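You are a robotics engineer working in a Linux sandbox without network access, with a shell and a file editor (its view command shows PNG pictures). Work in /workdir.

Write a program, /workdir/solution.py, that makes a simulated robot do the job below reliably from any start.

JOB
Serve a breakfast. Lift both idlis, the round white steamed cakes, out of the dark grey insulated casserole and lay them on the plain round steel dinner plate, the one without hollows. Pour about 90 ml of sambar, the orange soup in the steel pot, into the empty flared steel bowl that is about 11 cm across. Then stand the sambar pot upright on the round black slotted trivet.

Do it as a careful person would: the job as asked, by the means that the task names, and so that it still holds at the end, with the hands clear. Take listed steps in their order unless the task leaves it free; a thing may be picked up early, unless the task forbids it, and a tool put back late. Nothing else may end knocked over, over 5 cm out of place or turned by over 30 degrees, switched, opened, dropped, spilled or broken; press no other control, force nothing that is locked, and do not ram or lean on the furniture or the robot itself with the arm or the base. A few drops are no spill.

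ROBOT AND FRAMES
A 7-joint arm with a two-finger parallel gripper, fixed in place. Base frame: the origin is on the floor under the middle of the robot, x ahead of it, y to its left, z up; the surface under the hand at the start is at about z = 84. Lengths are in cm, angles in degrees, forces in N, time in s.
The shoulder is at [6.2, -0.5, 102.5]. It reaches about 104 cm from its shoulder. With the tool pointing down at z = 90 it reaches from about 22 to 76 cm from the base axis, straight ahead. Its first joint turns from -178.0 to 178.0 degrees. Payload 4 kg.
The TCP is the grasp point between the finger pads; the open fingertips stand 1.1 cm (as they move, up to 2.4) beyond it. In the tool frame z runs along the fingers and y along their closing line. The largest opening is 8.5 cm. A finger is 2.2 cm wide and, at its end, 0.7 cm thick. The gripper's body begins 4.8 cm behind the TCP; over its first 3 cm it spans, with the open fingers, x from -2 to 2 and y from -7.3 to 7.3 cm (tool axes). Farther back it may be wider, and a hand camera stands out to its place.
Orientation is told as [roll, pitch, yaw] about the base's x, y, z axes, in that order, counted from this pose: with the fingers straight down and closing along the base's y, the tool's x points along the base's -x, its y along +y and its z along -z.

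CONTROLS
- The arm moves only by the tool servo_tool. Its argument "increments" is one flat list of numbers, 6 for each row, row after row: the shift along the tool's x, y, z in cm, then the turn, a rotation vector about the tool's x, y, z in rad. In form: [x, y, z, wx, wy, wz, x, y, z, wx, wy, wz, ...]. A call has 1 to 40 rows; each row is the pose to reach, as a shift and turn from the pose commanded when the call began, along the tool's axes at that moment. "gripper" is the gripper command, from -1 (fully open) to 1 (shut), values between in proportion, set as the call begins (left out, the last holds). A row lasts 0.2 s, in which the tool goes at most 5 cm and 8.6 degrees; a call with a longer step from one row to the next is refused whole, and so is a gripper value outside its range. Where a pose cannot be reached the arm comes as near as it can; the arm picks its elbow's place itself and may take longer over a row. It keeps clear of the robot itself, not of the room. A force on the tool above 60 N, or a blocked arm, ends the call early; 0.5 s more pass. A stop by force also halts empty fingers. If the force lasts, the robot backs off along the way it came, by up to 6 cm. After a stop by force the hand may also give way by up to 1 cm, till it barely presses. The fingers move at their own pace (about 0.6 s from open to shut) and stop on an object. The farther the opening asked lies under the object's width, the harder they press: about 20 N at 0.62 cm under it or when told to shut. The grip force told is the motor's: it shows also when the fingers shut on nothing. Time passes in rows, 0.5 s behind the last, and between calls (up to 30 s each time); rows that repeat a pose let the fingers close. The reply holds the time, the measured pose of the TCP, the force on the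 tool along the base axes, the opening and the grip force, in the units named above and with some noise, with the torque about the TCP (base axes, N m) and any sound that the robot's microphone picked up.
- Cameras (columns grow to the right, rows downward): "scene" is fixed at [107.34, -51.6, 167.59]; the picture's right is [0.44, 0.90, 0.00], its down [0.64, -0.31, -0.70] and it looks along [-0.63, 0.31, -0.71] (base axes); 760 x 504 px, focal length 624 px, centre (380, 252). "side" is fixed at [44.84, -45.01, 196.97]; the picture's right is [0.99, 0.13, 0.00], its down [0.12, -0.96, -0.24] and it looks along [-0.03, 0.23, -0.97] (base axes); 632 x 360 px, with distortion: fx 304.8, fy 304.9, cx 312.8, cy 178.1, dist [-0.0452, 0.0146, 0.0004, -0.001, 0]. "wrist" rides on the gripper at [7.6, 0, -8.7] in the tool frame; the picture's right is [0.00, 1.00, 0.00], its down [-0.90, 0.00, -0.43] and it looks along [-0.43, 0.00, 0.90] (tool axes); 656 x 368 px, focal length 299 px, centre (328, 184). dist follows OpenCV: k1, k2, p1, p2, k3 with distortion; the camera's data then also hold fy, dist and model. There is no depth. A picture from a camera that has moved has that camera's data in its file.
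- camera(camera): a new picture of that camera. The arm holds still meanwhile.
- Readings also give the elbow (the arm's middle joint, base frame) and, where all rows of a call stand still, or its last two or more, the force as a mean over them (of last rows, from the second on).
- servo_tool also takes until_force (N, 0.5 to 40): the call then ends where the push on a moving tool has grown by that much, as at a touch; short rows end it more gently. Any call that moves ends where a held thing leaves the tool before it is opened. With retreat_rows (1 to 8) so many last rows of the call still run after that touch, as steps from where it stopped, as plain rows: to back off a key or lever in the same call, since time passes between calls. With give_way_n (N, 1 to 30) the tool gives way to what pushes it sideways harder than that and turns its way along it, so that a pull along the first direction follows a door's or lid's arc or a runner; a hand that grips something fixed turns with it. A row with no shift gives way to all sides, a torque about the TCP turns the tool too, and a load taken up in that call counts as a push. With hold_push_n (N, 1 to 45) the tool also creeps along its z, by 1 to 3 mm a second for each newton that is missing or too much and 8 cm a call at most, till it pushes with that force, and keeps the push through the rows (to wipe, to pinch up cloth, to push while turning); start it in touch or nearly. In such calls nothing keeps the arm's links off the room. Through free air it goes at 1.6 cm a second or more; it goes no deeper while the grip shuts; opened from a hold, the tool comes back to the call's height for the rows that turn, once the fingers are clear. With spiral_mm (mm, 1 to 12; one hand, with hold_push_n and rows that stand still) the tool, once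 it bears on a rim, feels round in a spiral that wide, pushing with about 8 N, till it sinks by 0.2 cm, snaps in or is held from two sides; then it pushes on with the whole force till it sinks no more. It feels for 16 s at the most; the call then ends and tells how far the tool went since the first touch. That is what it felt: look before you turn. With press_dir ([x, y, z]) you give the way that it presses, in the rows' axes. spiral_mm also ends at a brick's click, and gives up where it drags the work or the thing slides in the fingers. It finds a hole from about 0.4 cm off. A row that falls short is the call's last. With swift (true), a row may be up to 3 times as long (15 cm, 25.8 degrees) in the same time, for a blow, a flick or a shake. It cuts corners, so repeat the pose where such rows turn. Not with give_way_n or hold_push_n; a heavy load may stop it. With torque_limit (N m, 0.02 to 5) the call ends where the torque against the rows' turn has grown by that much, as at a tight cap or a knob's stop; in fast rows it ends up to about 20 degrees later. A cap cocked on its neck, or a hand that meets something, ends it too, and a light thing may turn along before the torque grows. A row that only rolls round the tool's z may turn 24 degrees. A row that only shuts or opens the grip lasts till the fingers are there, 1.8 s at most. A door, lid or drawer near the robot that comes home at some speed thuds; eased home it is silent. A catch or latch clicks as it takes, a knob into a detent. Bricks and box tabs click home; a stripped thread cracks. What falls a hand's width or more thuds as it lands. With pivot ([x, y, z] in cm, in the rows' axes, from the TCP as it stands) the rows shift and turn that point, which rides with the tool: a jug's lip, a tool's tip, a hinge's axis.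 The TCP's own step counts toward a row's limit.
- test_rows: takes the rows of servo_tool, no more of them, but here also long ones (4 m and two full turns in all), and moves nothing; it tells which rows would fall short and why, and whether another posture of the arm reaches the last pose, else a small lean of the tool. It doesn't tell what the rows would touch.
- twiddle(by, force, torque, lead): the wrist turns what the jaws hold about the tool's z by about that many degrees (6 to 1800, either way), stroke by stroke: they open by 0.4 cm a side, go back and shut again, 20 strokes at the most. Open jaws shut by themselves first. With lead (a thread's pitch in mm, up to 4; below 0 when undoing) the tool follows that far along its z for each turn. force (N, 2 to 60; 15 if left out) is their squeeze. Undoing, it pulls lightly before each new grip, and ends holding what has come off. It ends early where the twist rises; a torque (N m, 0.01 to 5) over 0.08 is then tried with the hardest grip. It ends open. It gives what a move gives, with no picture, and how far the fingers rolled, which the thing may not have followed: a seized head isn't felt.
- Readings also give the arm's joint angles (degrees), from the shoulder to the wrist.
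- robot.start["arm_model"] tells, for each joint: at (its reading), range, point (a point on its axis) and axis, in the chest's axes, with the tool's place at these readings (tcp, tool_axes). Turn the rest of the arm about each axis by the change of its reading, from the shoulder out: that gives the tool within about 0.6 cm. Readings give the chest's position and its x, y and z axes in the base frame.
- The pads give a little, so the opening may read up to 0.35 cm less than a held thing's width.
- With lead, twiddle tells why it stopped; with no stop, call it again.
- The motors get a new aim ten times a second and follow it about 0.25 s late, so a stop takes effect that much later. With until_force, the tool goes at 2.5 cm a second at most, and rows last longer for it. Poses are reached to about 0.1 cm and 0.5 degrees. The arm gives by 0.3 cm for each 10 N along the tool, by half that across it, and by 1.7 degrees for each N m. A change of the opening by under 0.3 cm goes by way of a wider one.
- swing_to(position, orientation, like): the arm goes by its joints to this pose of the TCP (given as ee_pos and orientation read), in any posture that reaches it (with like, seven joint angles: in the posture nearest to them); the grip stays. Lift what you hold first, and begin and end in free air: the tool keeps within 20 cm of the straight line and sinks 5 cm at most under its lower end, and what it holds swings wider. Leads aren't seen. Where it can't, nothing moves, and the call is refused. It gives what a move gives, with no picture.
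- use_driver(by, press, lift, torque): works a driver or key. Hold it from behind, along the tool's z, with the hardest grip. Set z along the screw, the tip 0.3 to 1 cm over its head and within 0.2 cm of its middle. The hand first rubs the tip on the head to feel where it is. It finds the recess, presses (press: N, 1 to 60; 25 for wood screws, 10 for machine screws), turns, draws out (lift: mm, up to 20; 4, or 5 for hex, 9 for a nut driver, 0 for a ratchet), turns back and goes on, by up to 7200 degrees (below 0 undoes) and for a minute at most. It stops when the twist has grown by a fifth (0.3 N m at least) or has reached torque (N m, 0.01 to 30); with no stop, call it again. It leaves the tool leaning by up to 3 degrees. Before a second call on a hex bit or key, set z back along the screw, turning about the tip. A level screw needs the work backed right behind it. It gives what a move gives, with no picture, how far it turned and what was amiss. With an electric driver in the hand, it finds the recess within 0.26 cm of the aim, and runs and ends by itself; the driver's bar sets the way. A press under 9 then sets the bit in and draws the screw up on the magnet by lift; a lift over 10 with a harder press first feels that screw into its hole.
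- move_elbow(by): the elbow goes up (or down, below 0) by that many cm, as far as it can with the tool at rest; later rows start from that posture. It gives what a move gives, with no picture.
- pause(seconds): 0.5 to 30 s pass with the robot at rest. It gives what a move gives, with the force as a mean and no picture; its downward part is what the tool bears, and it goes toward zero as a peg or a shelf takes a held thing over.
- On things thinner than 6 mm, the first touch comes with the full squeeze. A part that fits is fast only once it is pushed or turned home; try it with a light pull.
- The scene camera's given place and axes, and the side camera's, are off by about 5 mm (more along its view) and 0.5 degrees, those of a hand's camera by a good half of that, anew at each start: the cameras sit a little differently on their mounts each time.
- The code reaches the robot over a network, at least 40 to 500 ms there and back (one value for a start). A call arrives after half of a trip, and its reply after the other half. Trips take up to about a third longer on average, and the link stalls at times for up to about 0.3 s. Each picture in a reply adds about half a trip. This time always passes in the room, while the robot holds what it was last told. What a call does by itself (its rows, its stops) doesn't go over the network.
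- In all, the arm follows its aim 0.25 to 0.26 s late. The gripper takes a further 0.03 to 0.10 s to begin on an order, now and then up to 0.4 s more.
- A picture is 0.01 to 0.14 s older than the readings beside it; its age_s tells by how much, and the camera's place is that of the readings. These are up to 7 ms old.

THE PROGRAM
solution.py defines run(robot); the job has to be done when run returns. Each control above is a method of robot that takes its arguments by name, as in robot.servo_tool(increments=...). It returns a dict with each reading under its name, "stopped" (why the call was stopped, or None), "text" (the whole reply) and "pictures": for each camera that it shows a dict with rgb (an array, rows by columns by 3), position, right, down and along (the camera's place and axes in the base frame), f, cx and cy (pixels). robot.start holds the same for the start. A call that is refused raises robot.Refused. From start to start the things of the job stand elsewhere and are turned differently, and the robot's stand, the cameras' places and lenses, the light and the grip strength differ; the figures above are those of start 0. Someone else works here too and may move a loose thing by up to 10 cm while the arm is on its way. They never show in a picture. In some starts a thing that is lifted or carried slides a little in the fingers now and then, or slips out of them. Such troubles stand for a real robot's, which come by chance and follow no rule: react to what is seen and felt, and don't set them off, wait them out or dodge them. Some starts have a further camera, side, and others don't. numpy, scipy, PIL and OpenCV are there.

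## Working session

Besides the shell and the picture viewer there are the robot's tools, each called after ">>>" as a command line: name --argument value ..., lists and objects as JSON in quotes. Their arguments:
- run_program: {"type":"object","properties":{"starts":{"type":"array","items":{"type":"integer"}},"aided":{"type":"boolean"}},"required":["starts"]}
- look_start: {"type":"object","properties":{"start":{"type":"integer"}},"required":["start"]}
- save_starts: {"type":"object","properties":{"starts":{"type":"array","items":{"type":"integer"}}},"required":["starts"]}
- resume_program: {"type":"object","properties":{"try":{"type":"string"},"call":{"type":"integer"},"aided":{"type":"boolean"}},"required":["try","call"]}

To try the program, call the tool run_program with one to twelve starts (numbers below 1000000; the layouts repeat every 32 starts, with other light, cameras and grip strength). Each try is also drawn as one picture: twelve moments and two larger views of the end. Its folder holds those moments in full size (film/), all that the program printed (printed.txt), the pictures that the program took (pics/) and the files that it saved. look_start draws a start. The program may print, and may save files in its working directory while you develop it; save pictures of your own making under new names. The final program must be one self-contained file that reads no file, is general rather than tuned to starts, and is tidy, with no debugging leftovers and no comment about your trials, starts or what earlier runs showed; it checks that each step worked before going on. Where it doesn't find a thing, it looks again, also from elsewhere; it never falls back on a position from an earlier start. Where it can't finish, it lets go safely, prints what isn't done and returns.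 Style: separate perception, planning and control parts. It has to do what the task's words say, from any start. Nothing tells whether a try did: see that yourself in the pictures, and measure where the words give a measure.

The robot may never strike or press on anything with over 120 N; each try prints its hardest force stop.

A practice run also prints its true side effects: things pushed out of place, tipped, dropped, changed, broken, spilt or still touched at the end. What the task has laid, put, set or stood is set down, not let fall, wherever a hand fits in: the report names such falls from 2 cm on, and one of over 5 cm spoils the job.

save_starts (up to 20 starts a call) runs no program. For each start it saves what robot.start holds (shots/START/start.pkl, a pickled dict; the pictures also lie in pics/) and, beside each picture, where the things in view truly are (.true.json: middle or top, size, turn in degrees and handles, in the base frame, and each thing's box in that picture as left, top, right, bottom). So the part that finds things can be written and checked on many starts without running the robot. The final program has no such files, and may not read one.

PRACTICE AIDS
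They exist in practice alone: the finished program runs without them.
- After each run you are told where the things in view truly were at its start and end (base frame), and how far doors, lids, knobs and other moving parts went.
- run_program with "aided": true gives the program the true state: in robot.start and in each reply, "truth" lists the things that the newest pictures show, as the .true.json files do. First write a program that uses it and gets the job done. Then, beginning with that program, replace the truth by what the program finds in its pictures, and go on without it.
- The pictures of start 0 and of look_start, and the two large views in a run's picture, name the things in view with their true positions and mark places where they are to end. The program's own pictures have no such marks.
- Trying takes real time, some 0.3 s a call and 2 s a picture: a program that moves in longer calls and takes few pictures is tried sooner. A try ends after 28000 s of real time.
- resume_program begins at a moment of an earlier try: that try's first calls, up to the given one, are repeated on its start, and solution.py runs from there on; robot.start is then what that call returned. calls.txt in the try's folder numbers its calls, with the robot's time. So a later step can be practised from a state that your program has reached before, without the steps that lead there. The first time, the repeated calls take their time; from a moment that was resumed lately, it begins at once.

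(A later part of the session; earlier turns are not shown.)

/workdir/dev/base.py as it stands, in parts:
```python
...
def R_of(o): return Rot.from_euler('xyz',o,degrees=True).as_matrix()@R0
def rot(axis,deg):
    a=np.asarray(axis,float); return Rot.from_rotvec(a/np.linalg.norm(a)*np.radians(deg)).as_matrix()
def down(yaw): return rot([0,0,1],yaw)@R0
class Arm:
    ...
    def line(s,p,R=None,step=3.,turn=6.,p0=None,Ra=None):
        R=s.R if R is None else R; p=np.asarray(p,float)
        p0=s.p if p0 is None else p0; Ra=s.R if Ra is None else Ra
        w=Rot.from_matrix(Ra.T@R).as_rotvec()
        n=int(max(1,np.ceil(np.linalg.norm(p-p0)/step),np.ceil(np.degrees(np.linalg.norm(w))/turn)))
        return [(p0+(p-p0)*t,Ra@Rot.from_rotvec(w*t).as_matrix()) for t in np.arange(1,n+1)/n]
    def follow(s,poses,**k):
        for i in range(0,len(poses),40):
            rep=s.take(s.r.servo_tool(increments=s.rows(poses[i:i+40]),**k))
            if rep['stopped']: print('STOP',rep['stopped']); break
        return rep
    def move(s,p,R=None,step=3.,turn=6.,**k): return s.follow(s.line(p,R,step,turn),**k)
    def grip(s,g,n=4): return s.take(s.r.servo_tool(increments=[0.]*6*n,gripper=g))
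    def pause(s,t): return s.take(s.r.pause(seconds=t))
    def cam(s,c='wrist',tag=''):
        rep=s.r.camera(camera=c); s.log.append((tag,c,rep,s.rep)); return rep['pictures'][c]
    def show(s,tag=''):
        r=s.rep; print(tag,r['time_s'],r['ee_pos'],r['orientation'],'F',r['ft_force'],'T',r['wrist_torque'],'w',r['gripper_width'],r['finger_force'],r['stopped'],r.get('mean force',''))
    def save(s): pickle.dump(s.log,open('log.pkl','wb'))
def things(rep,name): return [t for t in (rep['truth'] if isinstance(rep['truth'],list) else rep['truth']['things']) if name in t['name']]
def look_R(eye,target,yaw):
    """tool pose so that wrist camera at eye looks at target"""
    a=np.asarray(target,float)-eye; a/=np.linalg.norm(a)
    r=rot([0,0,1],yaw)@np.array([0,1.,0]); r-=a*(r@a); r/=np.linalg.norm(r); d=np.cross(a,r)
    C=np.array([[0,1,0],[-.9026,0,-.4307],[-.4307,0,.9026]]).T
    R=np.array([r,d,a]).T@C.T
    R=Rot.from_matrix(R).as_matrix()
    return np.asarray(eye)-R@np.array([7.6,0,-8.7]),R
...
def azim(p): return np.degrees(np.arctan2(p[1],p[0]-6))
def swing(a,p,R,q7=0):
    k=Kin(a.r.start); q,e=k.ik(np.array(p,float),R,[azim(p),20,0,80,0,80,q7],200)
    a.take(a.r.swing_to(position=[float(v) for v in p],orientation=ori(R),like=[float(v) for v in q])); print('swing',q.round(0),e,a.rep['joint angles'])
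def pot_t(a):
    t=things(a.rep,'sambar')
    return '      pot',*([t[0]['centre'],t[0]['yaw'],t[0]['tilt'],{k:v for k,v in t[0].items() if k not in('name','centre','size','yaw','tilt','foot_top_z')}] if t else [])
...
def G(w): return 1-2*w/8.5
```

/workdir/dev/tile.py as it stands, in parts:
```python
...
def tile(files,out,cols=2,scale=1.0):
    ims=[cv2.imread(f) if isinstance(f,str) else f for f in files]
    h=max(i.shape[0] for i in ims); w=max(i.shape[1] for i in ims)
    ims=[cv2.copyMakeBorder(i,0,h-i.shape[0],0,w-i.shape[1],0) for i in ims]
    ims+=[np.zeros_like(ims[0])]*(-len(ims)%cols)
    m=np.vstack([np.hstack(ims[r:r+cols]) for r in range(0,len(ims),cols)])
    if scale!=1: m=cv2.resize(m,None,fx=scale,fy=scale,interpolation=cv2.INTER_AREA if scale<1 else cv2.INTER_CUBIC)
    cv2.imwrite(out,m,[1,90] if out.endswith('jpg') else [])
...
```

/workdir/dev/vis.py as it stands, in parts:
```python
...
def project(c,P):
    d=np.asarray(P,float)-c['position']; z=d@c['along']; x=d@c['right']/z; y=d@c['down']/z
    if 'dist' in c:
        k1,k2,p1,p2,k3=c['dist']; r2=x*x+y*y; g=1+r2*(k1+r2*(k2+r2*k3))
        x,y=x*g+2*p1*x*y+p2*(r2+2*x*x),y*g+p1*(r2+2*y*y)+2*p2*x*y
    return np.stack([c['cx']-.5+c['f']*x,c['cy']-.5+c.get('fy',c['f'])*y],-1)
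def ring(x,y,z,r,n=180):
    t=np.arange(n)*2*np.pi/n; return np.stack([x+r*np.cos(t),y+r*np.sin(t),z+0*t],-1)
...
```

```bash
cd /workdir
cat > solution.py <<'E'
import sys,os
sys.path.insert(0,'/workdir/dev')
from base import *
Z=np.array([0,0,1.])
def run(robot):
    a=Arm(robot)
    pot=np.array(things(robot.start,'sambar')[0]['centre'])
    a.move([a.p[0],a.p[1],120])
    swing(a,[pot[0],pot[1]-9,115],down(180+azim(pot)))
    az=azim(pot); d=rot(Z,az)@[0,1,0]; ax=np.cross(Z,d)
    last=None
    def log(tag,force=False):
        nonlocal last
        t=things(a.rep,'sambar')[0]; rel=a.R.T@(np.array(t['centre'])-a.p); r=a.rep
        if force or last is None or np.linalg.norm(rel-last)>.25:
            print(tag,r['time_s'],'z',r['ee_pos'][2],rel.round(1),t['tilt'],'w',r['gripper_width'],r['finger_force'],r['ft_force'][2],r['wrist_torque'][0],r['stopped']); last=rel
        return rel[2]>5.6
    for n in range(4):
        pot=np.array(things(a.rep,'sambar')[0]['centre'])
        R=rot(ax,-12)@down(180+az)
        g=np.array([pot[0],pot[1],94.6])-8.9*d+3.8*R[:,2]
        a.move(g-R[:,2]*8,R,gripper=0.0); a.move(g,step=1,until_force=8)
        a.grip(1,6); a.cam('wrist','shut')
        log('shut',True)
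        for dv in [Z*1.5]*4+[d*5,d*5,d*5,-d*5,-d*5,-d*5]*3:
            a.move(a.p+dv,step=1.5 if dv[2]==0 else .5)
            if log('mv' if dv[2]==0 else 'lift'): break
        log('end',True); a.cam('wrist','end')
        a.move([g[0],g[1],a.p[2]],step=1.5); a.move(g-Z*.3,step=.5,until_force=8); a.grip(0,5); a.move(a.p-R[:,2]*9); a.cam('wrist','rel')
    a.save()
E
```

```text
(no output)
```

>>> run_program --starts '[22,54]' --aided true

```text
start 22: the program ran to its end; ended at 194 s after 130 calls; force stops 0; side effects: none; picture: runs/011_start22/film.png
truly, at the start (base frame, cm): idli middle [65.9, -24.6, 86.5]; steel plate top [33.9, -53.4, 84.1], turned 102.0 degrees; idli middle [65.7, -33.5, 86.5]; sambar pot middle [37.5, 2.4, 89.4], turned -99.0 degrees; flared coffee bowl middle [53.5, 26.5, 86.7], turned -165.0 degrees; trivet top [36.0, -19.0, 85.8], turned -90.0 degrees; trivet middle [36.0, -19.0, 84.9], turned -90.0 degrees; steel plate middle [33.9, -53.4, 85.1], turned 102.0 degrees
truly, at the end (base frame, cm): idli middle [65.9, -24.6, 86.5]; steel plate top [33.9, -53.4, 84.1], turned 102.0 degrees; idli middle [65.7, -33.5, 86.5]; sambar pot middle [38.2, 2.8, 89.4], turned -101.0 degrees; flared coffee bowl middle [53.5, 26.5, 86.7], turned -165.0 degrees; trivet top [36.0, -19.0, 85.8], turned -90.0 degrees; trivet middle [36.0, -19.0, 84.9], turned -90.0 degrees; small idli plate middle [69.6, -2.1, 86.2], turned -90.0 degrees; insulated casserole middle [65.7, -29.1, 89.5], turned -90.0 degrees
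swing [-15.   1.  -3.  86.   0.  93.  16.] 0.0012843215533161006 [-31.3, 1.7, -19.9, 85.7, 0.6, 92.8, 15.7]
shut 16.6 z 90.88 [ 0.3 -7.7  2.9] 1 w 0.95 25.6 0.6 -0.79 None
end 48.6 z 96.92 [ 0.3 -7.7  2.9] 2 w 0.95 25.2 -9.1 -0.76 None
STOP stopped in row 13: the force on the tool changed by as much as was asked; the commanded pose now lies on the row's line, as far along as the tool got
shut 63.0 z 90.8 [-0.1 -7.7  2.8] 1 w 0.96 25.1 -0.5 -0.62 None
mv 90.5 z 96.87 [ 0.1 -7.7  2.8] 3 w 0.96 25.1 -9.0 -0.76 None
end 93.4 z 96.91 [ 0.1 -7.7  2.9] 3 w 0.96 25.4 -8.4 -0.79 None
shut 108.0 z 91.05 [-0.1 -7.7  3. ] 1 w 0.91 25.2 -1.4 -0.63 None
end 140.1 z 96.95 [-0.1 -7.7  3.1] 2 w 0.91 25.5 -9.0 -0.74 None
STOP stopped in row 13: the force on the tool changed by as much as was asked; the commanded pose now lies on the row's line, as far along as the tool got
shut 155.1 z 90.91 [ 0.2 -7.7  2.9] 1 w 0.95 25.1 0.9 -0.76 None
end 185.7 z 96.79 [ 0.1 -7.7  2.9] 2 w 0.95 25.5 -9.3 -0.77 None
STOP stopped in row 13: the force on the tool changed by as much as was asked; the commanded pose now lies on the row's line, as far along as the tool got

start 54: the program ran to its end; ended at 206 s after 130 calls; force stops 0; side effects: none; picture: runs/011_start54/film.png
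truly, at the start (base frame, cm): idli middle [65.9, -24.6, 86.5]; steel plate top [33.9, -53.4, 84.1], turned 102.0 degrees; idli middle [65.7, -33.5, 86.5]; sambar pot middle [37.5, 2.4, 89.4], turned -99.0 degrees; flared coffee bowl middle [53.5, 26.5, 86.7], turned -165.0 degrees; trivet top [36.0, -19.0, 85.8], turned -90.0 degrees; trivet middle [36.0, -19.0, 84.9], turned -90.0 degrees
truly, at the end (base frame, cm): idli middle [65.9, -24.6, 86.5]; steel plate top [33.9, -53.4, 84.1], turned 102.0 degrees; idli middle [65.7, -33.5, 86.5]; sambar pot middle [38.5, 2.7, 89.4], turned -101.0 degrees; flared coffee bowl middle [53.5, 26.5, 86.7], turned -165.0 degrees; trivet top [36.0, -19.0, 85.8], turned -90.0 degrees; trivet middle [36.0, -19.0, 84.9], turned -90.0 degrees; small idli plate middle [69.6, -2.1, 86.2], turned -90.0 degrees; insulated casserole middle [65.7, -29.1, 89.5], turned -90.0 degrees
swing [-15.   1.  -3.  86.   0.  93.  16.] 0.001302742924113853 [5.9, 0.6, 18.6, 86.8, -0.4, 92.6, 17.0]
shut 16.0 z 90.92 [ 0.3 -7.8  2.9] 0 w 0.97 21.2 0.0 -0.66 None
end 49.0 z 97.02 [ 0.3 -7.7  3. ] 2 w 0.97 21.3 -9.6 -0.76 None
STOP stopped in row 13: the force on the tool changed by as much as was asked; the commanded pose now lies on the row's line, as far along as the tool got
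shut 65.1 z 90.94 [-0.1 -7.7  2.9] 0 w 0.97 21.6 -0.3 -0.76 None
mv 73.5 z 97.06 [ 0.  -7.6  3.4] 2 w 0.97 21.4 -8.3 -0.75 None
mv 91.1 z 96.96 [ 0.  -7.6  3.8] 1 w 1.04 21.3 -8.1 -0.64 None
end 98.6 z 96.92 [-0.  -7.5  3.8] 1 w 1.04 21.4 -9.1 -0.8 None
STOP stopped in row 13: the force on the tool changed by as much as was asked; the commanded pose now lies on the row's line, as far along as the tool got
shut 114.3 z 90.92 [ 0.  -7.7  2.9] 1 w 0.97 21.0 2.7 -0.65 None
mv 131.0 z 97.0 [ 0.  -7.5  3.8] 1 w 1.04 20.5 -10.6 -0.72 None
end 148.3 z 96.94 [ 0.  -7.5  3.7] 1 w 0.99 21.2 -9.8 -0.77 None
STOP stopped in row 13: the force on the tool changed by as much as was asked; the commanded pose now lies on the row's line, as far along as the tool got
shut 163.3 z 90.9 [ 0.1 -7.7  2.9] 1 w 0.96 21.3 0.4 -0.65 None
mv 180.9 z 96.96 [ 0.2 -7.6  3.4] 2 w 0.96 21.1 -9.2 -0.72 None
mv 187.0 z 96.9 [ 0.2 -7.5  4.1] 1 w 1.04 20.7 -8.9 -0.76 None
end 197.1 z 96.89 [ 0.1 -7.4  4.2] 1 w 1.04 21.2 -8.9 -0.75 None
STOP stopped in row 12: the force on the tool changed by as much as was asked; the commanded pose now lies on the row's line, as far along as the tool got
```

```bash
cd /workdir; cat > solution.py <<'E'
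import sys,os
sys.path.insert(0,'/workdir/dev')
from base import *
Z=np.array([0,0,1.])
def run(robot):
    a=Arm(robot)
    c=robot.start['pictures']['scene']; print(c['position'],c['along'])
    pot=np.array(things(robot.start,'sambar')[0]['centre'])
    a.move([a.p[0],a.p[1],120])
    P=c['position']+c['along']*38
    print(P)
    al=np.array(c['along']); 
    # tool x points away from the scene camera
    x=al; y=np.array(c['right']); z=np.cross(x,y)
    if z[2]>0: y=-y; z=-z
    R=Rot.from_matrix(np.array([x,y,z]).T).as_matrix()
    swing(a,P,R,-90)
    for w in (8.5,4.8,1.0):
        a.grip(G(w),6); a.cam('scene',w); a.cam('wrist',w)
    a.save()
E
```

```text
(no output)
```

>>> run_program --starts '[22]' --aided true

```text
start 22: the program crashed; ended at 1 s after 2 calls; force stops 0; side effects: none; picture: runs/012_start22/film.png
truly, at the start (base frame, cm): idli middle [65.9, -24.6, 86.5]; steel plate top [33.9, -53.4, 84.1], turned 102.0 degrees; idli middle [65.7, -33.5, 86.5]; sambar pot middle [37.5, 2.4, 89.4], turned -99.0 degrees; flared coffee bowl middle [53.5, 26.5, 86.7], turned -165.0 degrees; trivet top [36.0, -19.0, 85.8], turned -90.0 degrees; trivet middle [36.0, -19.0, 84.9], turned -90.0 degrees; steel plate middle [33.9, -53.4, 85.1], turned 102.0 degrees
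truly, at the end (base frame, cm): idli middle [65.9, -24.6, 86.5]; steel plate top [33.9, -53.4, 84.1], turned 102.0 degrees; idli middle [65.7, -33.5, 86.5]; sambar pot middle [37.5, 2.4, 89.4], turned -99.0 degrees; flared coffee bowl middle [53.5, 26.5, 86.7], turned -165.0 degrees; trivet top [36.0, -19.0, 85.8], turned -90.0 degrees; trivet middle [36.0, -19.0, 84.9], turned -90.0 degrees; steel plate middle [33.9, -53.4, 85.1], turned 102.0 degrees
[  31.42 -122.52  174.59] [ 0.045   0.7619 -0.6461]
[ 33.13   -93.5678 150.0382]
Traceback (most recent call last):
  File "solution.py", line 17, in run
    swing(a,P,R,-90)
    ~~~~~^^^^^^^^^^^
  File "/workdir/dev/base.py", line 51, in swing
    a.take(a.r.swing_to(position=[float(v) for v in p],orientation=ori(R),like=[float(v) for v in q])); print('swing',q.round(0),e,a.rep['joint angles'])
           ~~~~~~~~~~~~^^^^^^^^^^^^^^^^^^^^^^^^^^^^^^^^^^^^^^^^^^^^^^^^^^^^^^^^^^^^^^^^^^^^^^^^^^^^^^
Refused: it found no way there; nothing moved
```

```bash
cd /workdir; cat > dev/a3.py <<'E'
import sys; sys.path.insert(0,'/workdir/dev')
from base import *; from vis import *; from tile import tile
L=pickle.load(open(sys.argv[1]+'/log.pkl','rb')); out=[]
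for t,c,rep,r in L:
    if c!='scene': continue
    c=rep['pictures'][c]; R=R_of(r['orientation']); g=np.mgrid[-9:3.5:.025,-8:8:.025]
    P=np.array(r['ee_pos'])+g[0][...,None]*R[:,2]+g[1][...,None]*R[:,1]-1.1*R[:,0]
    uv=project(c,P).astype(np.float32); im=cv2.remap((255*(c['rgb'][...,::-1]/255.)**.5).astype(np.uint8),uv[...,0],uv[...,1],cv2.INTER_CUBIC)
    for k in range(-9,4): cv2.line(im,(0,int((k+9)*40)),(15 if k else 40,int((k+9)*40)),(0,255,255))
    out.append(im)
tile(out,'dev/t.jpg',3,.8)
E
python3 dev/a3.py runs/012*
```

```text
Traceback (most recent call last):
  File "/workdir/dev/a3.py", line 3, in <module>
    L=pickle.load(open(sys.argv[1]+'/log.pkl','rb')); out=[]
                  ~~~~^^^^^^^^^^^^^^^^^^^^^^^^^^^^^
FileNotFoundError: [Errno 2] No such file or directory: 'runs/012_start22/log.pkl'
```

View /workdir/dev/t.jpg

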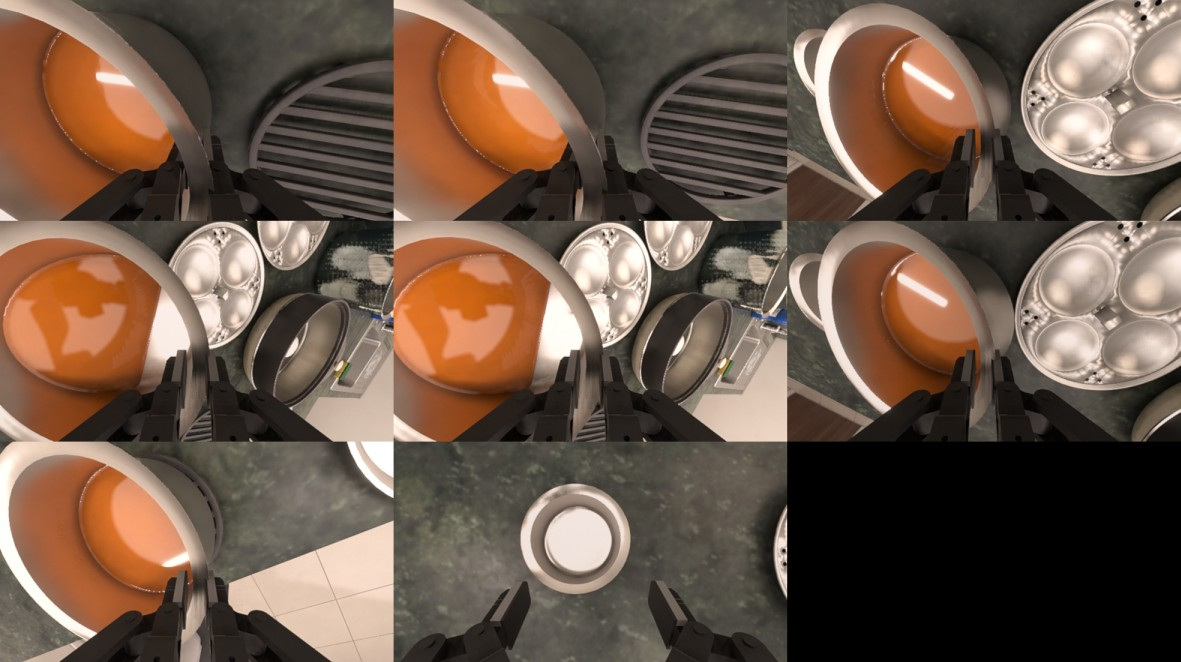

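```bash
cd /workdir; python3 - <<'E'
import pickle,numpy as np
for i in range(32):
    c=pickle.load(open(f'shots/{i}/start.pkl','rb'))['pictures']['scene']; P=c['position']+38*c['along']
    print(i,c['position'].round(0),round(c['f']),round(np.linalg.norm(P-[6,0,102.5])),end=' | ')
E
sed -i "s/P=c\['position'\]+c\['along'\]\*38/P=c['position']+c['along']*45/; s/swing(a,P,R,-90)/swing(a,P,R,0)/" solution.py
```

```text
0 [107. -52. 168.] 624 95 | 1 [102.  24. 177.] 621 86 | 2 [ 90. -39. 170.] 575 78 | 3 [ 94. -17. 174.] 604 79 | 4 [ 95. -35. 176.] 663 87 | 5 [ 81. -45. 177.] 530 78 | 6 [ 63. -84. 164.] 492 83 | 7 [ 71. -76. 178.] 501 90 | 8 [ 83.  24. 179.] 599 76 | 9 [ 84. -63. 160.] 573 78 | 10 [ 93.  -5. 173.] 581 76 | 11 [ 64. -77. 156.] 518 75 | 12 [109. -45. 160.] 594 91 | 13 [ 23.  56. 173.] 418 57 | 14 [ 48. -94. 146.] 521 78 | 15 [  -5. -114.  181.] 692 104 | 16 [ 81.  51. 163.] 554 74 | 17 [102.  33. 166.] 591 84 | 18 [ 83. -41. 177.] 501 79 | 19 [ 71.  41. 172.] 460 69 | 20 [ 83. -16. 175.] 567 71 | 21 [ 90. -32. 180.] 609 83 | 22 [  31. -123.  175.] 692 108 | 23 [ 94. -30. 171.] 536 81 | 24 [101. -37. 163.] 591 83 | 25 [100. -17. 178.] 654 86 | 26 [101.   6. 176.] 626 83 | 27 [ 61.  49. 184.] 510 73 | 28 [ 34. -93. 149.] 509 74 | 29 [ 93.  21. 174.] 523 79 | 30 [ 73. -69. 162.] 528 78 | 31 [ 96.   4. 183.] 637 85 | 
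```

>>> run_program --starts '[4]' --aided true

```text
start 4: the program ran to its end; ended at 17 s after 11 calls; force stops 0; side effects: none; picture: runs/013_start4/film.png
truly, at the start (base frame, cm): idli middle [70.9, -24.6, 86.5]; steel plate top [38.8, -45.7, 84.1], turned 10.0 degrees; idli middle [70.7, -33.5, 86.5]; sambar pot middle [47.3, 7.9, 89.4], turned 40.0 degrees; flared coffee bowl middle [57.6, 33.2, 86.7], turned 47.0 degrees; trivet top [39.8, -18.8, 85.8], turned 173.0 degrees; trivet middle [39.8, -18.8, 84.9], turned 173.0 degrees; small idli plate middle [74.6, -2.1, 86.2], turned -90.0 degrees
truly, at the end (base frame, cm): idli middle [70.9, -24.6, 86.5]; steel plate top [38.8, -45.7, 84.1], turned 10.0 degrees; idli middle [70.7, -33.5, 86.5]; sambar pot middle [47.3, 7.9, 89.4], turned 40.0 degrees; flared coffee bowl middle [57.6, 33.2, 86.7], turned 47.0 degrees; trivet top [39.8, -18.8, 85.8], turned 173.0 degrees
[ 94.99 -35.23 176.33] [-0.4532  0.2222 -0.8633]
[ 74.596  -25.231  137.4815]
swing [-30.  27. -30.  41.  33.  57. 161.] 0.0004476763568089447 [-29.1, 27.3, -28.8, 40.6, 31.3, 57.3, 161.7]
```

```bash
cd /workdir; python3 dev/a3.py runs/013* && echo ok
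```

```text
ok
```

View /workdir/dev/t.jpg

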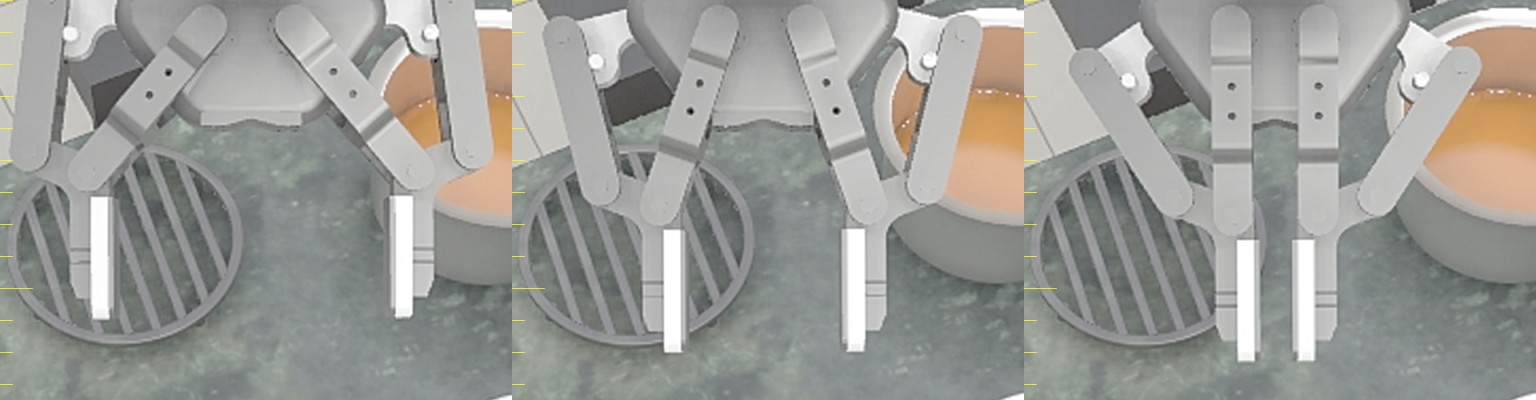

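```bash
cd /workdir
cat > solution.py <<'E'
import sys,os
sys.path.insert(0,'/workdir/dev')
from base import *
Z=np.array([0,0,1.])
def run(robot):
    a=Arm(robot)
    pot=np.array(things(robot.start,'sambar')[0]['centre']); bowl=np.array(things(robot.start,'flared')[0]['centre'])
    a.move([a.p[0],a.p[1],120])
    swing(a,[pot[0],pot[1]-9,115],down(180+azim(pot)))
    print('empty',a.pause(8)['mean force'])
    az=azim(pot); d=rot(Z,az)@[0,1,0]; ax=np.cross(Z,d)
    R=rot(ax,-11)@down(180+az)
    g=np.array([pot[0],pot[1],94.6])-8.9*d+4.1*R[:,2]
    a.move(g-R[:,2]*8,R,gripper=0.0); a.move(g,step=1,until_force=8)
    a.grip(1,6); a.show('shut'); print(pot_t(a)); a.cam('wrist','shut')
    Rp=np.array([d,np.cross(Z,d),Z]).T; c=np.array([pot[0],pot[1],94.9])
    tR=Rp.T@a.R; tp=Rp.T@(a.p-c)
    a.move(a.p+[0,0,3],step=.5); w0=a.pause(15)['mean force']; print('full',w0,pot_t(a)); a.cam('wrist','up')
    az=azim(bowl); d=rot(Z,az)@[0,1,0]; ax=np.cross(Z,d)
    def pose(th,lip):
        Rq=rot(ax,th)@np.array([d,np.cross(Z,d),Z]).T
        return lip-9.7*Rq[:,0]+Rq@tp,Rq@tR
    def lip(th):
        return np.array([bowl[0],bowl[1],np.interp(th,[0,20,30,40,46],[102,98.5,96.3,94,92.7])])-2*d
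    a.move(a.p+[0,0,4.5],step=1); a.move(*pose(0,lip(0)),step=1.5,turn=3); a.cam('wrist','over')
    a.follow([pose(t,lip(t)) for t in np.arange(1.5,42.1,1.5)]); print(42,a.pause(8)['mean force'],pot_t(a)); a.cam('wrist','42'); a.cam('scene')
    th=42
    for t in (45,47,49,51,53,55,57,59):
        a.follow([pose(x,lip(x)) for x in np.linspace(th,t,5)[1:]]); th=t
        a.cam('scene')
        m=[a.pause(4)['mean force'][2] for _ in range(3)]
        print(t,np.round(100*(np.array(m)-w0[2])),a.rep['wrist_torque'],pot_t(a))
        if np.mean(m[1:])-w0[2]>.85: break
    a.cam('wrist','end'); a.cam('scene')
    a.follow([pose(t,lip(t)) for t in np.linspace(th,0,35)[1:]])
    print('after',a.pause(15)['mean force'],pot_t(a)); a.cam('wrist','after')
    tv=np.array([t for t in things(robot.start,'trivet') if 'top' in t][0]['top'])
    az=azim(tv); d=rot(Z,az)@[0,1,0]; ax=np.cross(Z,d)
    a.move(*pose(0,tv+9.7*d+[0,0,16.2]),step=1.5,turn=3); a.cam('wrist','trivet')
    a.move(*pose(0,tv+9.7*d+[0,0,12]),step=1); a.move(*pose(0,tv+9.7*d+[0,0,10.3]),step=.2,until_force=6); a.show('down'); print(pot_t(a))
    a.grip(0,5); a.move(a.p-a.R[:,2]*9); a.move(a.p+[0,0,5],gripper=-1)
    p,R=look_R(bowl+[0,0,20],bowl,180+azim(bowl)); a.move([p[0],p[1],108],R); a.move(p,R); a.cam('wrist','bowl')
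    a.save()
E
cat > dev/a3.py <<'E'
import sys; sys.path.insert(0,'/workdir/dev')
from base import *; from vis import *; from tile import tile
L=pickle.load(open(sys.argv[1]+'/log.pkl','rb')); out=[]
W=[rep['pictures'][c]['rgb'][:,:,::-1] for t,c,rep,r in L if c=='wrist']
S=[(rep['pictures'][c],rep) for t,c,rep,r in L if c=='scene']
tile(W,'dev/t.jpg',3,.6)
for c,r in S:
    u=project(c,things(r,'flared')[0]['centre']).astype(int)
    out+=[cv2.resize(c['rgb'][max(0,u[1]-70):u[1]+40,u[0]-70:u[0]+50,::-1],None,fx=2,fy=2,interpolation=2)]
tile(out,'dev/t2.jpg',5,1)
tile(['dev/t.jpg','dev/t2.jpg'],'dev/t.jpg',1)
E
```

```text
(no output)
```

>>> run_program --starts '[1]' --aided true

```text
start 1: the program ran to its end; ended at 203 s after 58 calls; force stops 0; side effects: none; picture: runs/014_start1/film.png
truly, at the start (base frame, cm): idli middle [65.9, -24.6, 86.5]; steel plate top [37.3, -46.8, 84.1], turned 180.0 degrees; idli middle [65.7, -33.5, 86.5]; sambar pot middle [37.2, 6.9, 89.4], turned 90.0 degrees; flared coffee bowl middle [41.4, 45.3, 86.7], turned 97.0 degrees; trivet top [38.6, -19.1, 85.8], turned 167.0 degrees
truly, at the end (base frame, cm): idli middle [65.9, -24.6, 86.5]; steel plate top [37.3, -46.8, 84.1], turned 180.0 degrees; idli middle [65.7, -33.5, 86.5]; sambar pot middle [39.0, -19.3, 91.2], turned 44.0 degrees; flared coffee bowl middle [41.4, 45.3, 86.7], turned 97.0 degrees; trivet top [38.6, -19.1, 85.8], turned 167.0 degrees; water bowl middle [62.0, 60.0, 87.2], turned -90.0 degrees
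swing [-7. -0. -3. 88. -0. 93. 17.] 0.001985375564506724 [2.3, -0.2, 6.5, 87.6, 0.0, 92.8, 16.6]
empty [0.0, -0.02, 0.05]
shut 25.5 [39.01, -0.95, 90.52] [-9.8, 0.1, -167.6] F [-0.4, 0.8, 0.8] T [-0.54, -0.14, 0.03] w 0.95 18.3 None [0.28, 0.24, 0.08]
('      pot', [37.6, 7.0, 89.5], 87.0, 0, {})
full [-0.02, 0.0, -9.26] ('      pot', [37.6, 6.9, 92.6], 87.0, 1, {})
42 [0.03, -0.02, -9.14] ('      pot', [51.8, 37.7, 96.1], 122.0, 42, {})
45 [13.  7. -7.] [-0.33, -0.37, 0.02] ('      pot', [51.6, 37.8, 96.0], 121.0, 45, {})
47 [ 5. 15.  4.] [-0.33, -0.36, -0.02] ('      pot', [51.6, 37.8, 96.1], 120.0, 46, {})
49 [3. 7. 9.] [-0.25, -0.33, -0.02] ('      pot', [51.3, 38.0, 96.5], 120.0, 49, {})
51 [28. 38. 33.] [-0.27, -0.31, -0.01] ('      pot', [51.4, 38.0, 96.8], 119.0, 51, {})
53 [61. 94. 83.] [-0.26, -0.25, -0.01] ('      pot', [51.2, 38.1, 97.1], 118.0, 53, {})
after [0.06, -0.02, -8.45] ('      pot', [50.9, 38.4, 96.5], 127.0, 0, {})
STOP stopped in row 9: the force on the tool changed by as much as was asked; the commanded pose now lies on the row's line, as far along as the tool got
down 188.6 [34.59, -26.11, 92.34] [-10.2, 0.3, 149.6] F [0.8, 0.1, -6.6] T [-0.49, 0.35, 0.01] w 0.95 17.7 stopped in row 9: the force on the tool changed by as much as was asked; the commanded pose now lies on the row's line, as far along as the tool got 
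('      pot', [39.0, -19.3, 91.3], 45.0, 1, {})
```

```bash
cd /workdir; python3 dev/a3.py runs/014* && echo ok
```

```text
ok
```

View /workdir/dev/t.jpg

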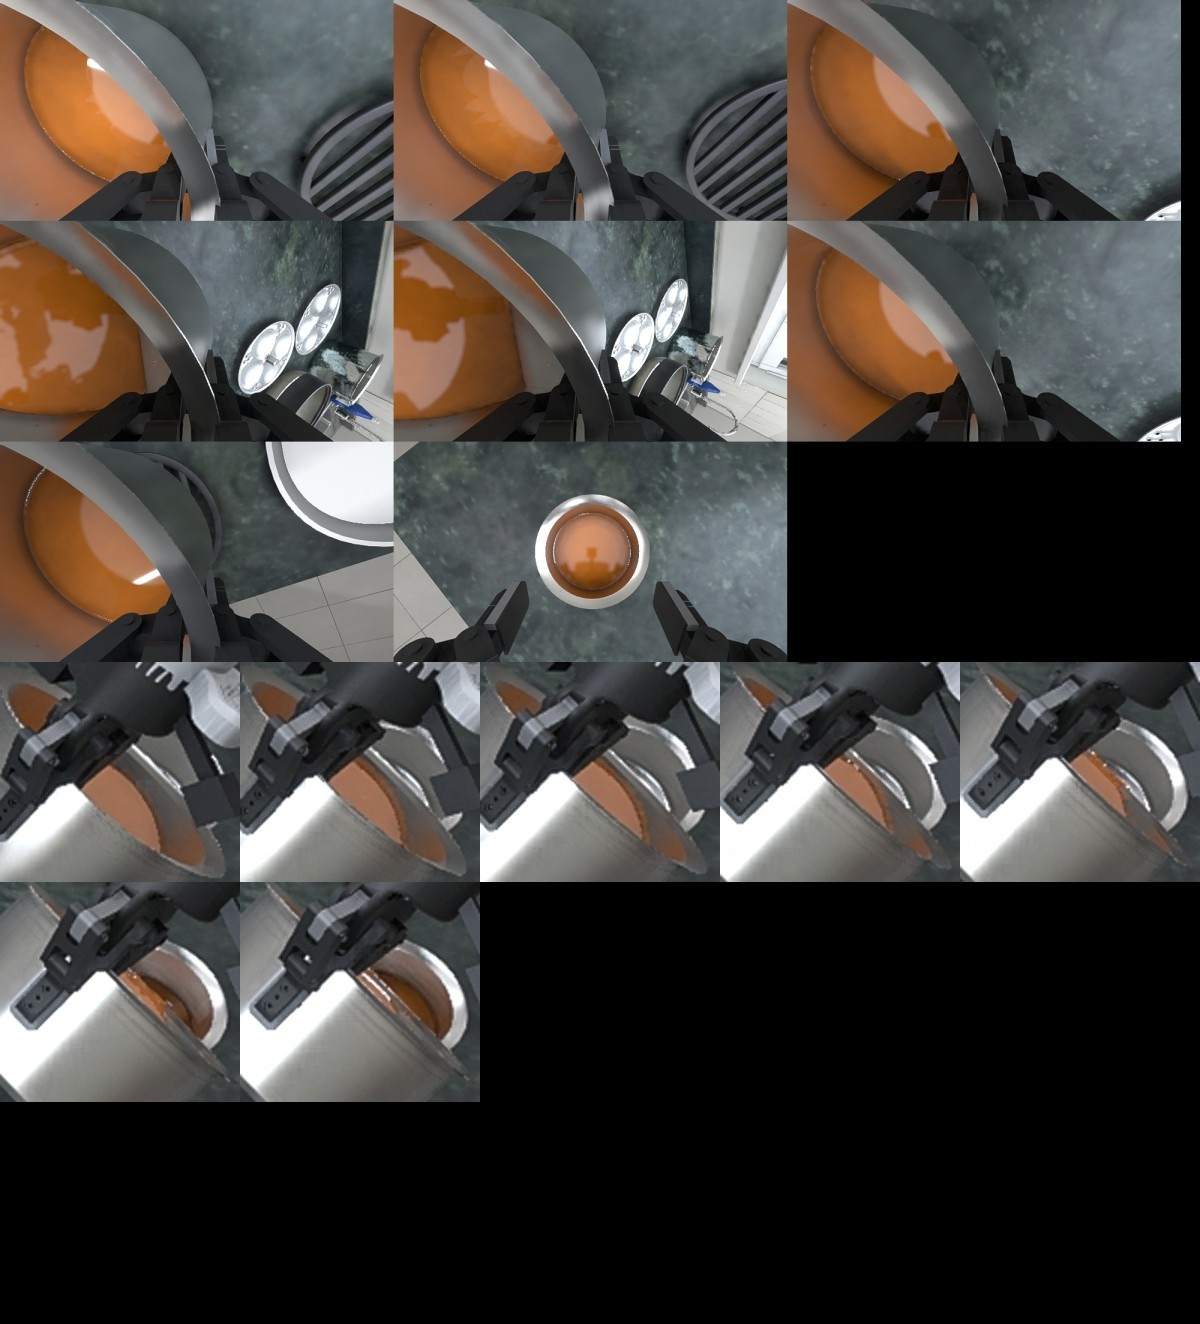

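```bash
cd /workdir
cat > dev/data.py <<'E'
import pickle,json,glob,numpy as np
def starts():
    out=[]
    for i in range(32):
        s=pickle.load(open(f'/workdir/shots/{i}/start.pkl','rb')); T={'idli':[]}
        for f in glob.glob(f'/workdir/shots/{i}/pics/*.true.json'):
            for t in json.load(open(f))['things']:
                p=t.get('centre',t.get('top'))[:2]
                k={'sambar pot':'pot','flared coffee bowl':'bowl','steel plate':'plate','trivet':'trivet','idli':'idli'}.get(t['name'])
                if k=='idli':
                    if p not in T[k]: T[k].append(p)
                elif k: T[k]=p
        c=np.array([min(T['idli'],key=lambda p:p[1])[0],min(p[1] for p in T['idli'])+4.4]); T['casserole']=c
        T['mould']=c+[3.9,27]; T['mould2']=c+[25.4,18]; T['water']=c+[-3.7,89.1]
        out.append((s,T))
    return out
E
cat > dev/a4.py <<'E'
import sys; sys.path.insert(0,'/workdir/dev')
from base import *; from vis import *; from tile import tile; from data import starts
D=starts(); out=[]
for k,r0,z0 in (('plate',12.7,86.2),('trivet',9,85.8),('casserole',14.35,95),('mould',11.05,86),('bowl',5.6,89.5),('water',8.5,90.4)):
    rs=np.arange(max(r0-6,0),r0+1.5,.05); zs=np.arange(83.5,96,.1); H=np.zeros((len(zs),len(rs))); N=0; errs=[]
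    for s,T in D:
        for cam in ('wrist','scene'):
            c=s['pictures'][cam]; uv=project(c,ring(*T[k],z0,r0,36)); h,w=c['rgb'].shape[:2]
            if np.mean((uv>0).all(1)&(uv<[w,h]).all(1))<.9: continue
            g=cv2.GaussianBlur(c['rgb'].astype(np.float32).mean(2),(0,0),.5); g=np.log(g+20); gx=cv2.Sobel(g,5,1,0)/8; gy=cv2.Sobel(g,5,0,1)/8
            def sc(P):
                uv=project(c,P); tg=np.roll(uv,-1,-2)-np.roll(uv,1,-2); tg/=np.linalg.norm(tg,axis=-1,keepdims=True)+1e-9
                a=map_coordinates(gx,[uv[...,1],uv[...,0]],order=1); b=map_coordinates(gy,[uv[...,1],uv[...,0]],order=1)
                n=a*tg[...,1]-b*tg[...,0]; t=a*tg[...,0]+b*tg[...,1]; return ((n*n-4*t*t).clip(0)/(n*n+t*t+.05**2)).mean(-1)
            o=np.mgrid[-2:2:.1,-2:2:.1].reshape(2,-1).T; P=ring(*T[k],z0,r0,48)[None]+np.c_[o,0*o[:,0]][:,None]
            v=sc(P); o=o[v.argmax()]; errs.append((cam,o,v.max()))
            t=np.arange(48)*np.pi/24; P=np.stack(np.broadcast_arrays(T[k][0]+o[0]+rs[None,:,None]*np.cos(t),T[k][1]+o[1]+rs[None,:,None]*np.sin(t),zs[:,None,None]),-1)
            H+=sc(P); N+=1
    H/=N
    from scipy.ndimage import maximum_filter
    pk=np.argwhere((H==maximum_filter(H,(9,7)))&(H>.25)); print(k,N,sorted([(round(float(H[i,j]),2),round(float(rs[j]),2),round(float(zs[i]),1)) for i,j in pk])[::-1][:8])
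    for cam in ('wrist','scene'):
        e=[o for c,o,v in errs if c==cam]
        if e: print('   ',cam,len(e),np.mean(e,0).round(2),np.std(e,0).round(2),np.abs(e).max(0).round(1))
    out.append(cv2.applyColorMap(cv2.resize((H[::-1]*300).clip(0,255).astype(np.uint8),None,fx=2,fy=3),cv2.COLORMAP_JET))
tile(out,'dev/t.jpg',6)
E
python3 dev/a4.py
```

```text
plate 40 [(0.92, 12.7, 86.2), (0.7, 12.15, 86.2), (0.7, 10.9, 84.3)]
    wrist 8 [0.05 0.  ] [0.26 0.29] [0.4 0.5]
    scene 32 [-0.15 -0.07] [0.66 0.7 ] [1.6 2. ]
trivet 52 [(0.59, 8.95, 85.8), (0.57, 8.2, 85.8), (0.53, 8.65, 85.1)]
    wrist 20 [-0.02  0.11] [0.3  0.43] [1.  1.3]
    scene 32 [-0.11 -0.07] [0.63 0.64] [1.3 1.5]
casserole 23 [(0.69, 14.05, 94.6), (0.56, 13.1, 93.7), (0.54, 13.05, 85.2), (0.54, 12.8, 84.8), (0.37, 15.7, 91.8), (0.33, 10.9, 87.8), (0.3, 10.25, 88.2), (0.29, 14.6, 89.9)]
    wrist 4 [-0.1 -0.3] [0.6  0.47] [1.  0.9]
    scene 19 [ 0.03 -0.19] [0.61 0.82] [1.  1.6]
mould 50 [(0.79, 11.0, 86.0)]
    wrist 28 [0.04 0.  ] [0.38 0.35] [0.8 0.9]
    scene 22 [-0.06 -0.03] [0.62 0.57] [1.3 1.2]
bowl 43 [(0.86, 5.6, 89.5), (0.7, 4.65, 89.0), (0.52, 4.5, 84.9)]
    wrist 11 [ 0.08 -0.1 ] [0.35 0.25] [0.8 0.5]
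    scene 32 [ 0.05 -0.22] [0.65 0.74] [1.8 1.8]
water 11 [(0.78, 8.2, 90.3), (0.46, 6.85, 86.1), (0.34, 3.95, 87.8), (0.33, 4.4, 87.6), (0.29, 5.8, 91.1), (0.27, 5.0, 92.1), (0.27, 4.75, 91.9), (0.26, 7.95, 85.1)]
    wrist 2 [0.6 0.1] [0.2 0.2] [0.8 0.3]
    scene 9 [ 0.18 -0.17] [0.8  1.03] [1.3 2. ]
```

```bash
cd /workdir
cat > dev/a5.py <<'E'
import sys; sys.path.insert(0,'/workdir/dev')
from base import *; from vis import *; from tile import tile
L=pickle.load(open('runs/007_start22/log.pkl','rb'))
cs=[L[i][2]['pictures']['wrist'] for i in (0,3,5,8)]
out=[]
for c in cs[:1]+cs[2:]:
    g=np.mgrid[-17:17:.07,-17:17:.07]
    P=np.stack([65.7+g[1],-29.1-g[0],94.8+0*g[0]],-1); uv=project(c,P).astype(np.float32)
    out.append(cv2.remap((255*(c['rgb'][...,::-1]/255.)**.6).astype(np.uint8),uv[...,0],uv[...,1],cv2.INTER_CUBIC))
tile(out,'dev/t.jpg',3)
for p in ([14.3,94.5],[14,95],[13.7,95],[13.4,94.5],[13.1,93.7],[12.9,85.6],[12.2,85.2]):
    print(p,fit(cs,[65.7,-29.1,p[1],p[0]],ws=(2.5,2,1.5)))
print('idli',fit(cs[:1]+[L[1][2]['pictures']['wrist']],[65.8,-24.6,86.4,3.7],ws=(5,3,2)))
E
python3 dev/a5.py
```

```text
[14.3, 94.5] (array([ 65.72, -29.02,  94.33,  14.3 ]), 0.6, 183)
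[14, 95] (array([ 65.86, -29.37,  95.32,  13.65]), 0.48, 139)
[13.7, 95] (array([ 65.74, -28.84,  94.32,  14.19]), 0.49, 269)
[13.4, 94.5] (array([ 65.68, -29.12,  94.2 ,  13.48]), 0.47, 213)
[13.1, 93.7] (array([ 65.69, -28.82,  93.41,  13.44]), 0.5, 268)
[12.9, 85.6] (array([ 65.79, -29.33,  86.29,  12.25]), 0.33, 210)
[12.2, 85.2] (array([ 65.58, -29.13,  85.59,  12.11]), 0.38, 395)
idli (array([ 65.72, -24.47,  86.37,   3.67]), 0.41, 319)
```

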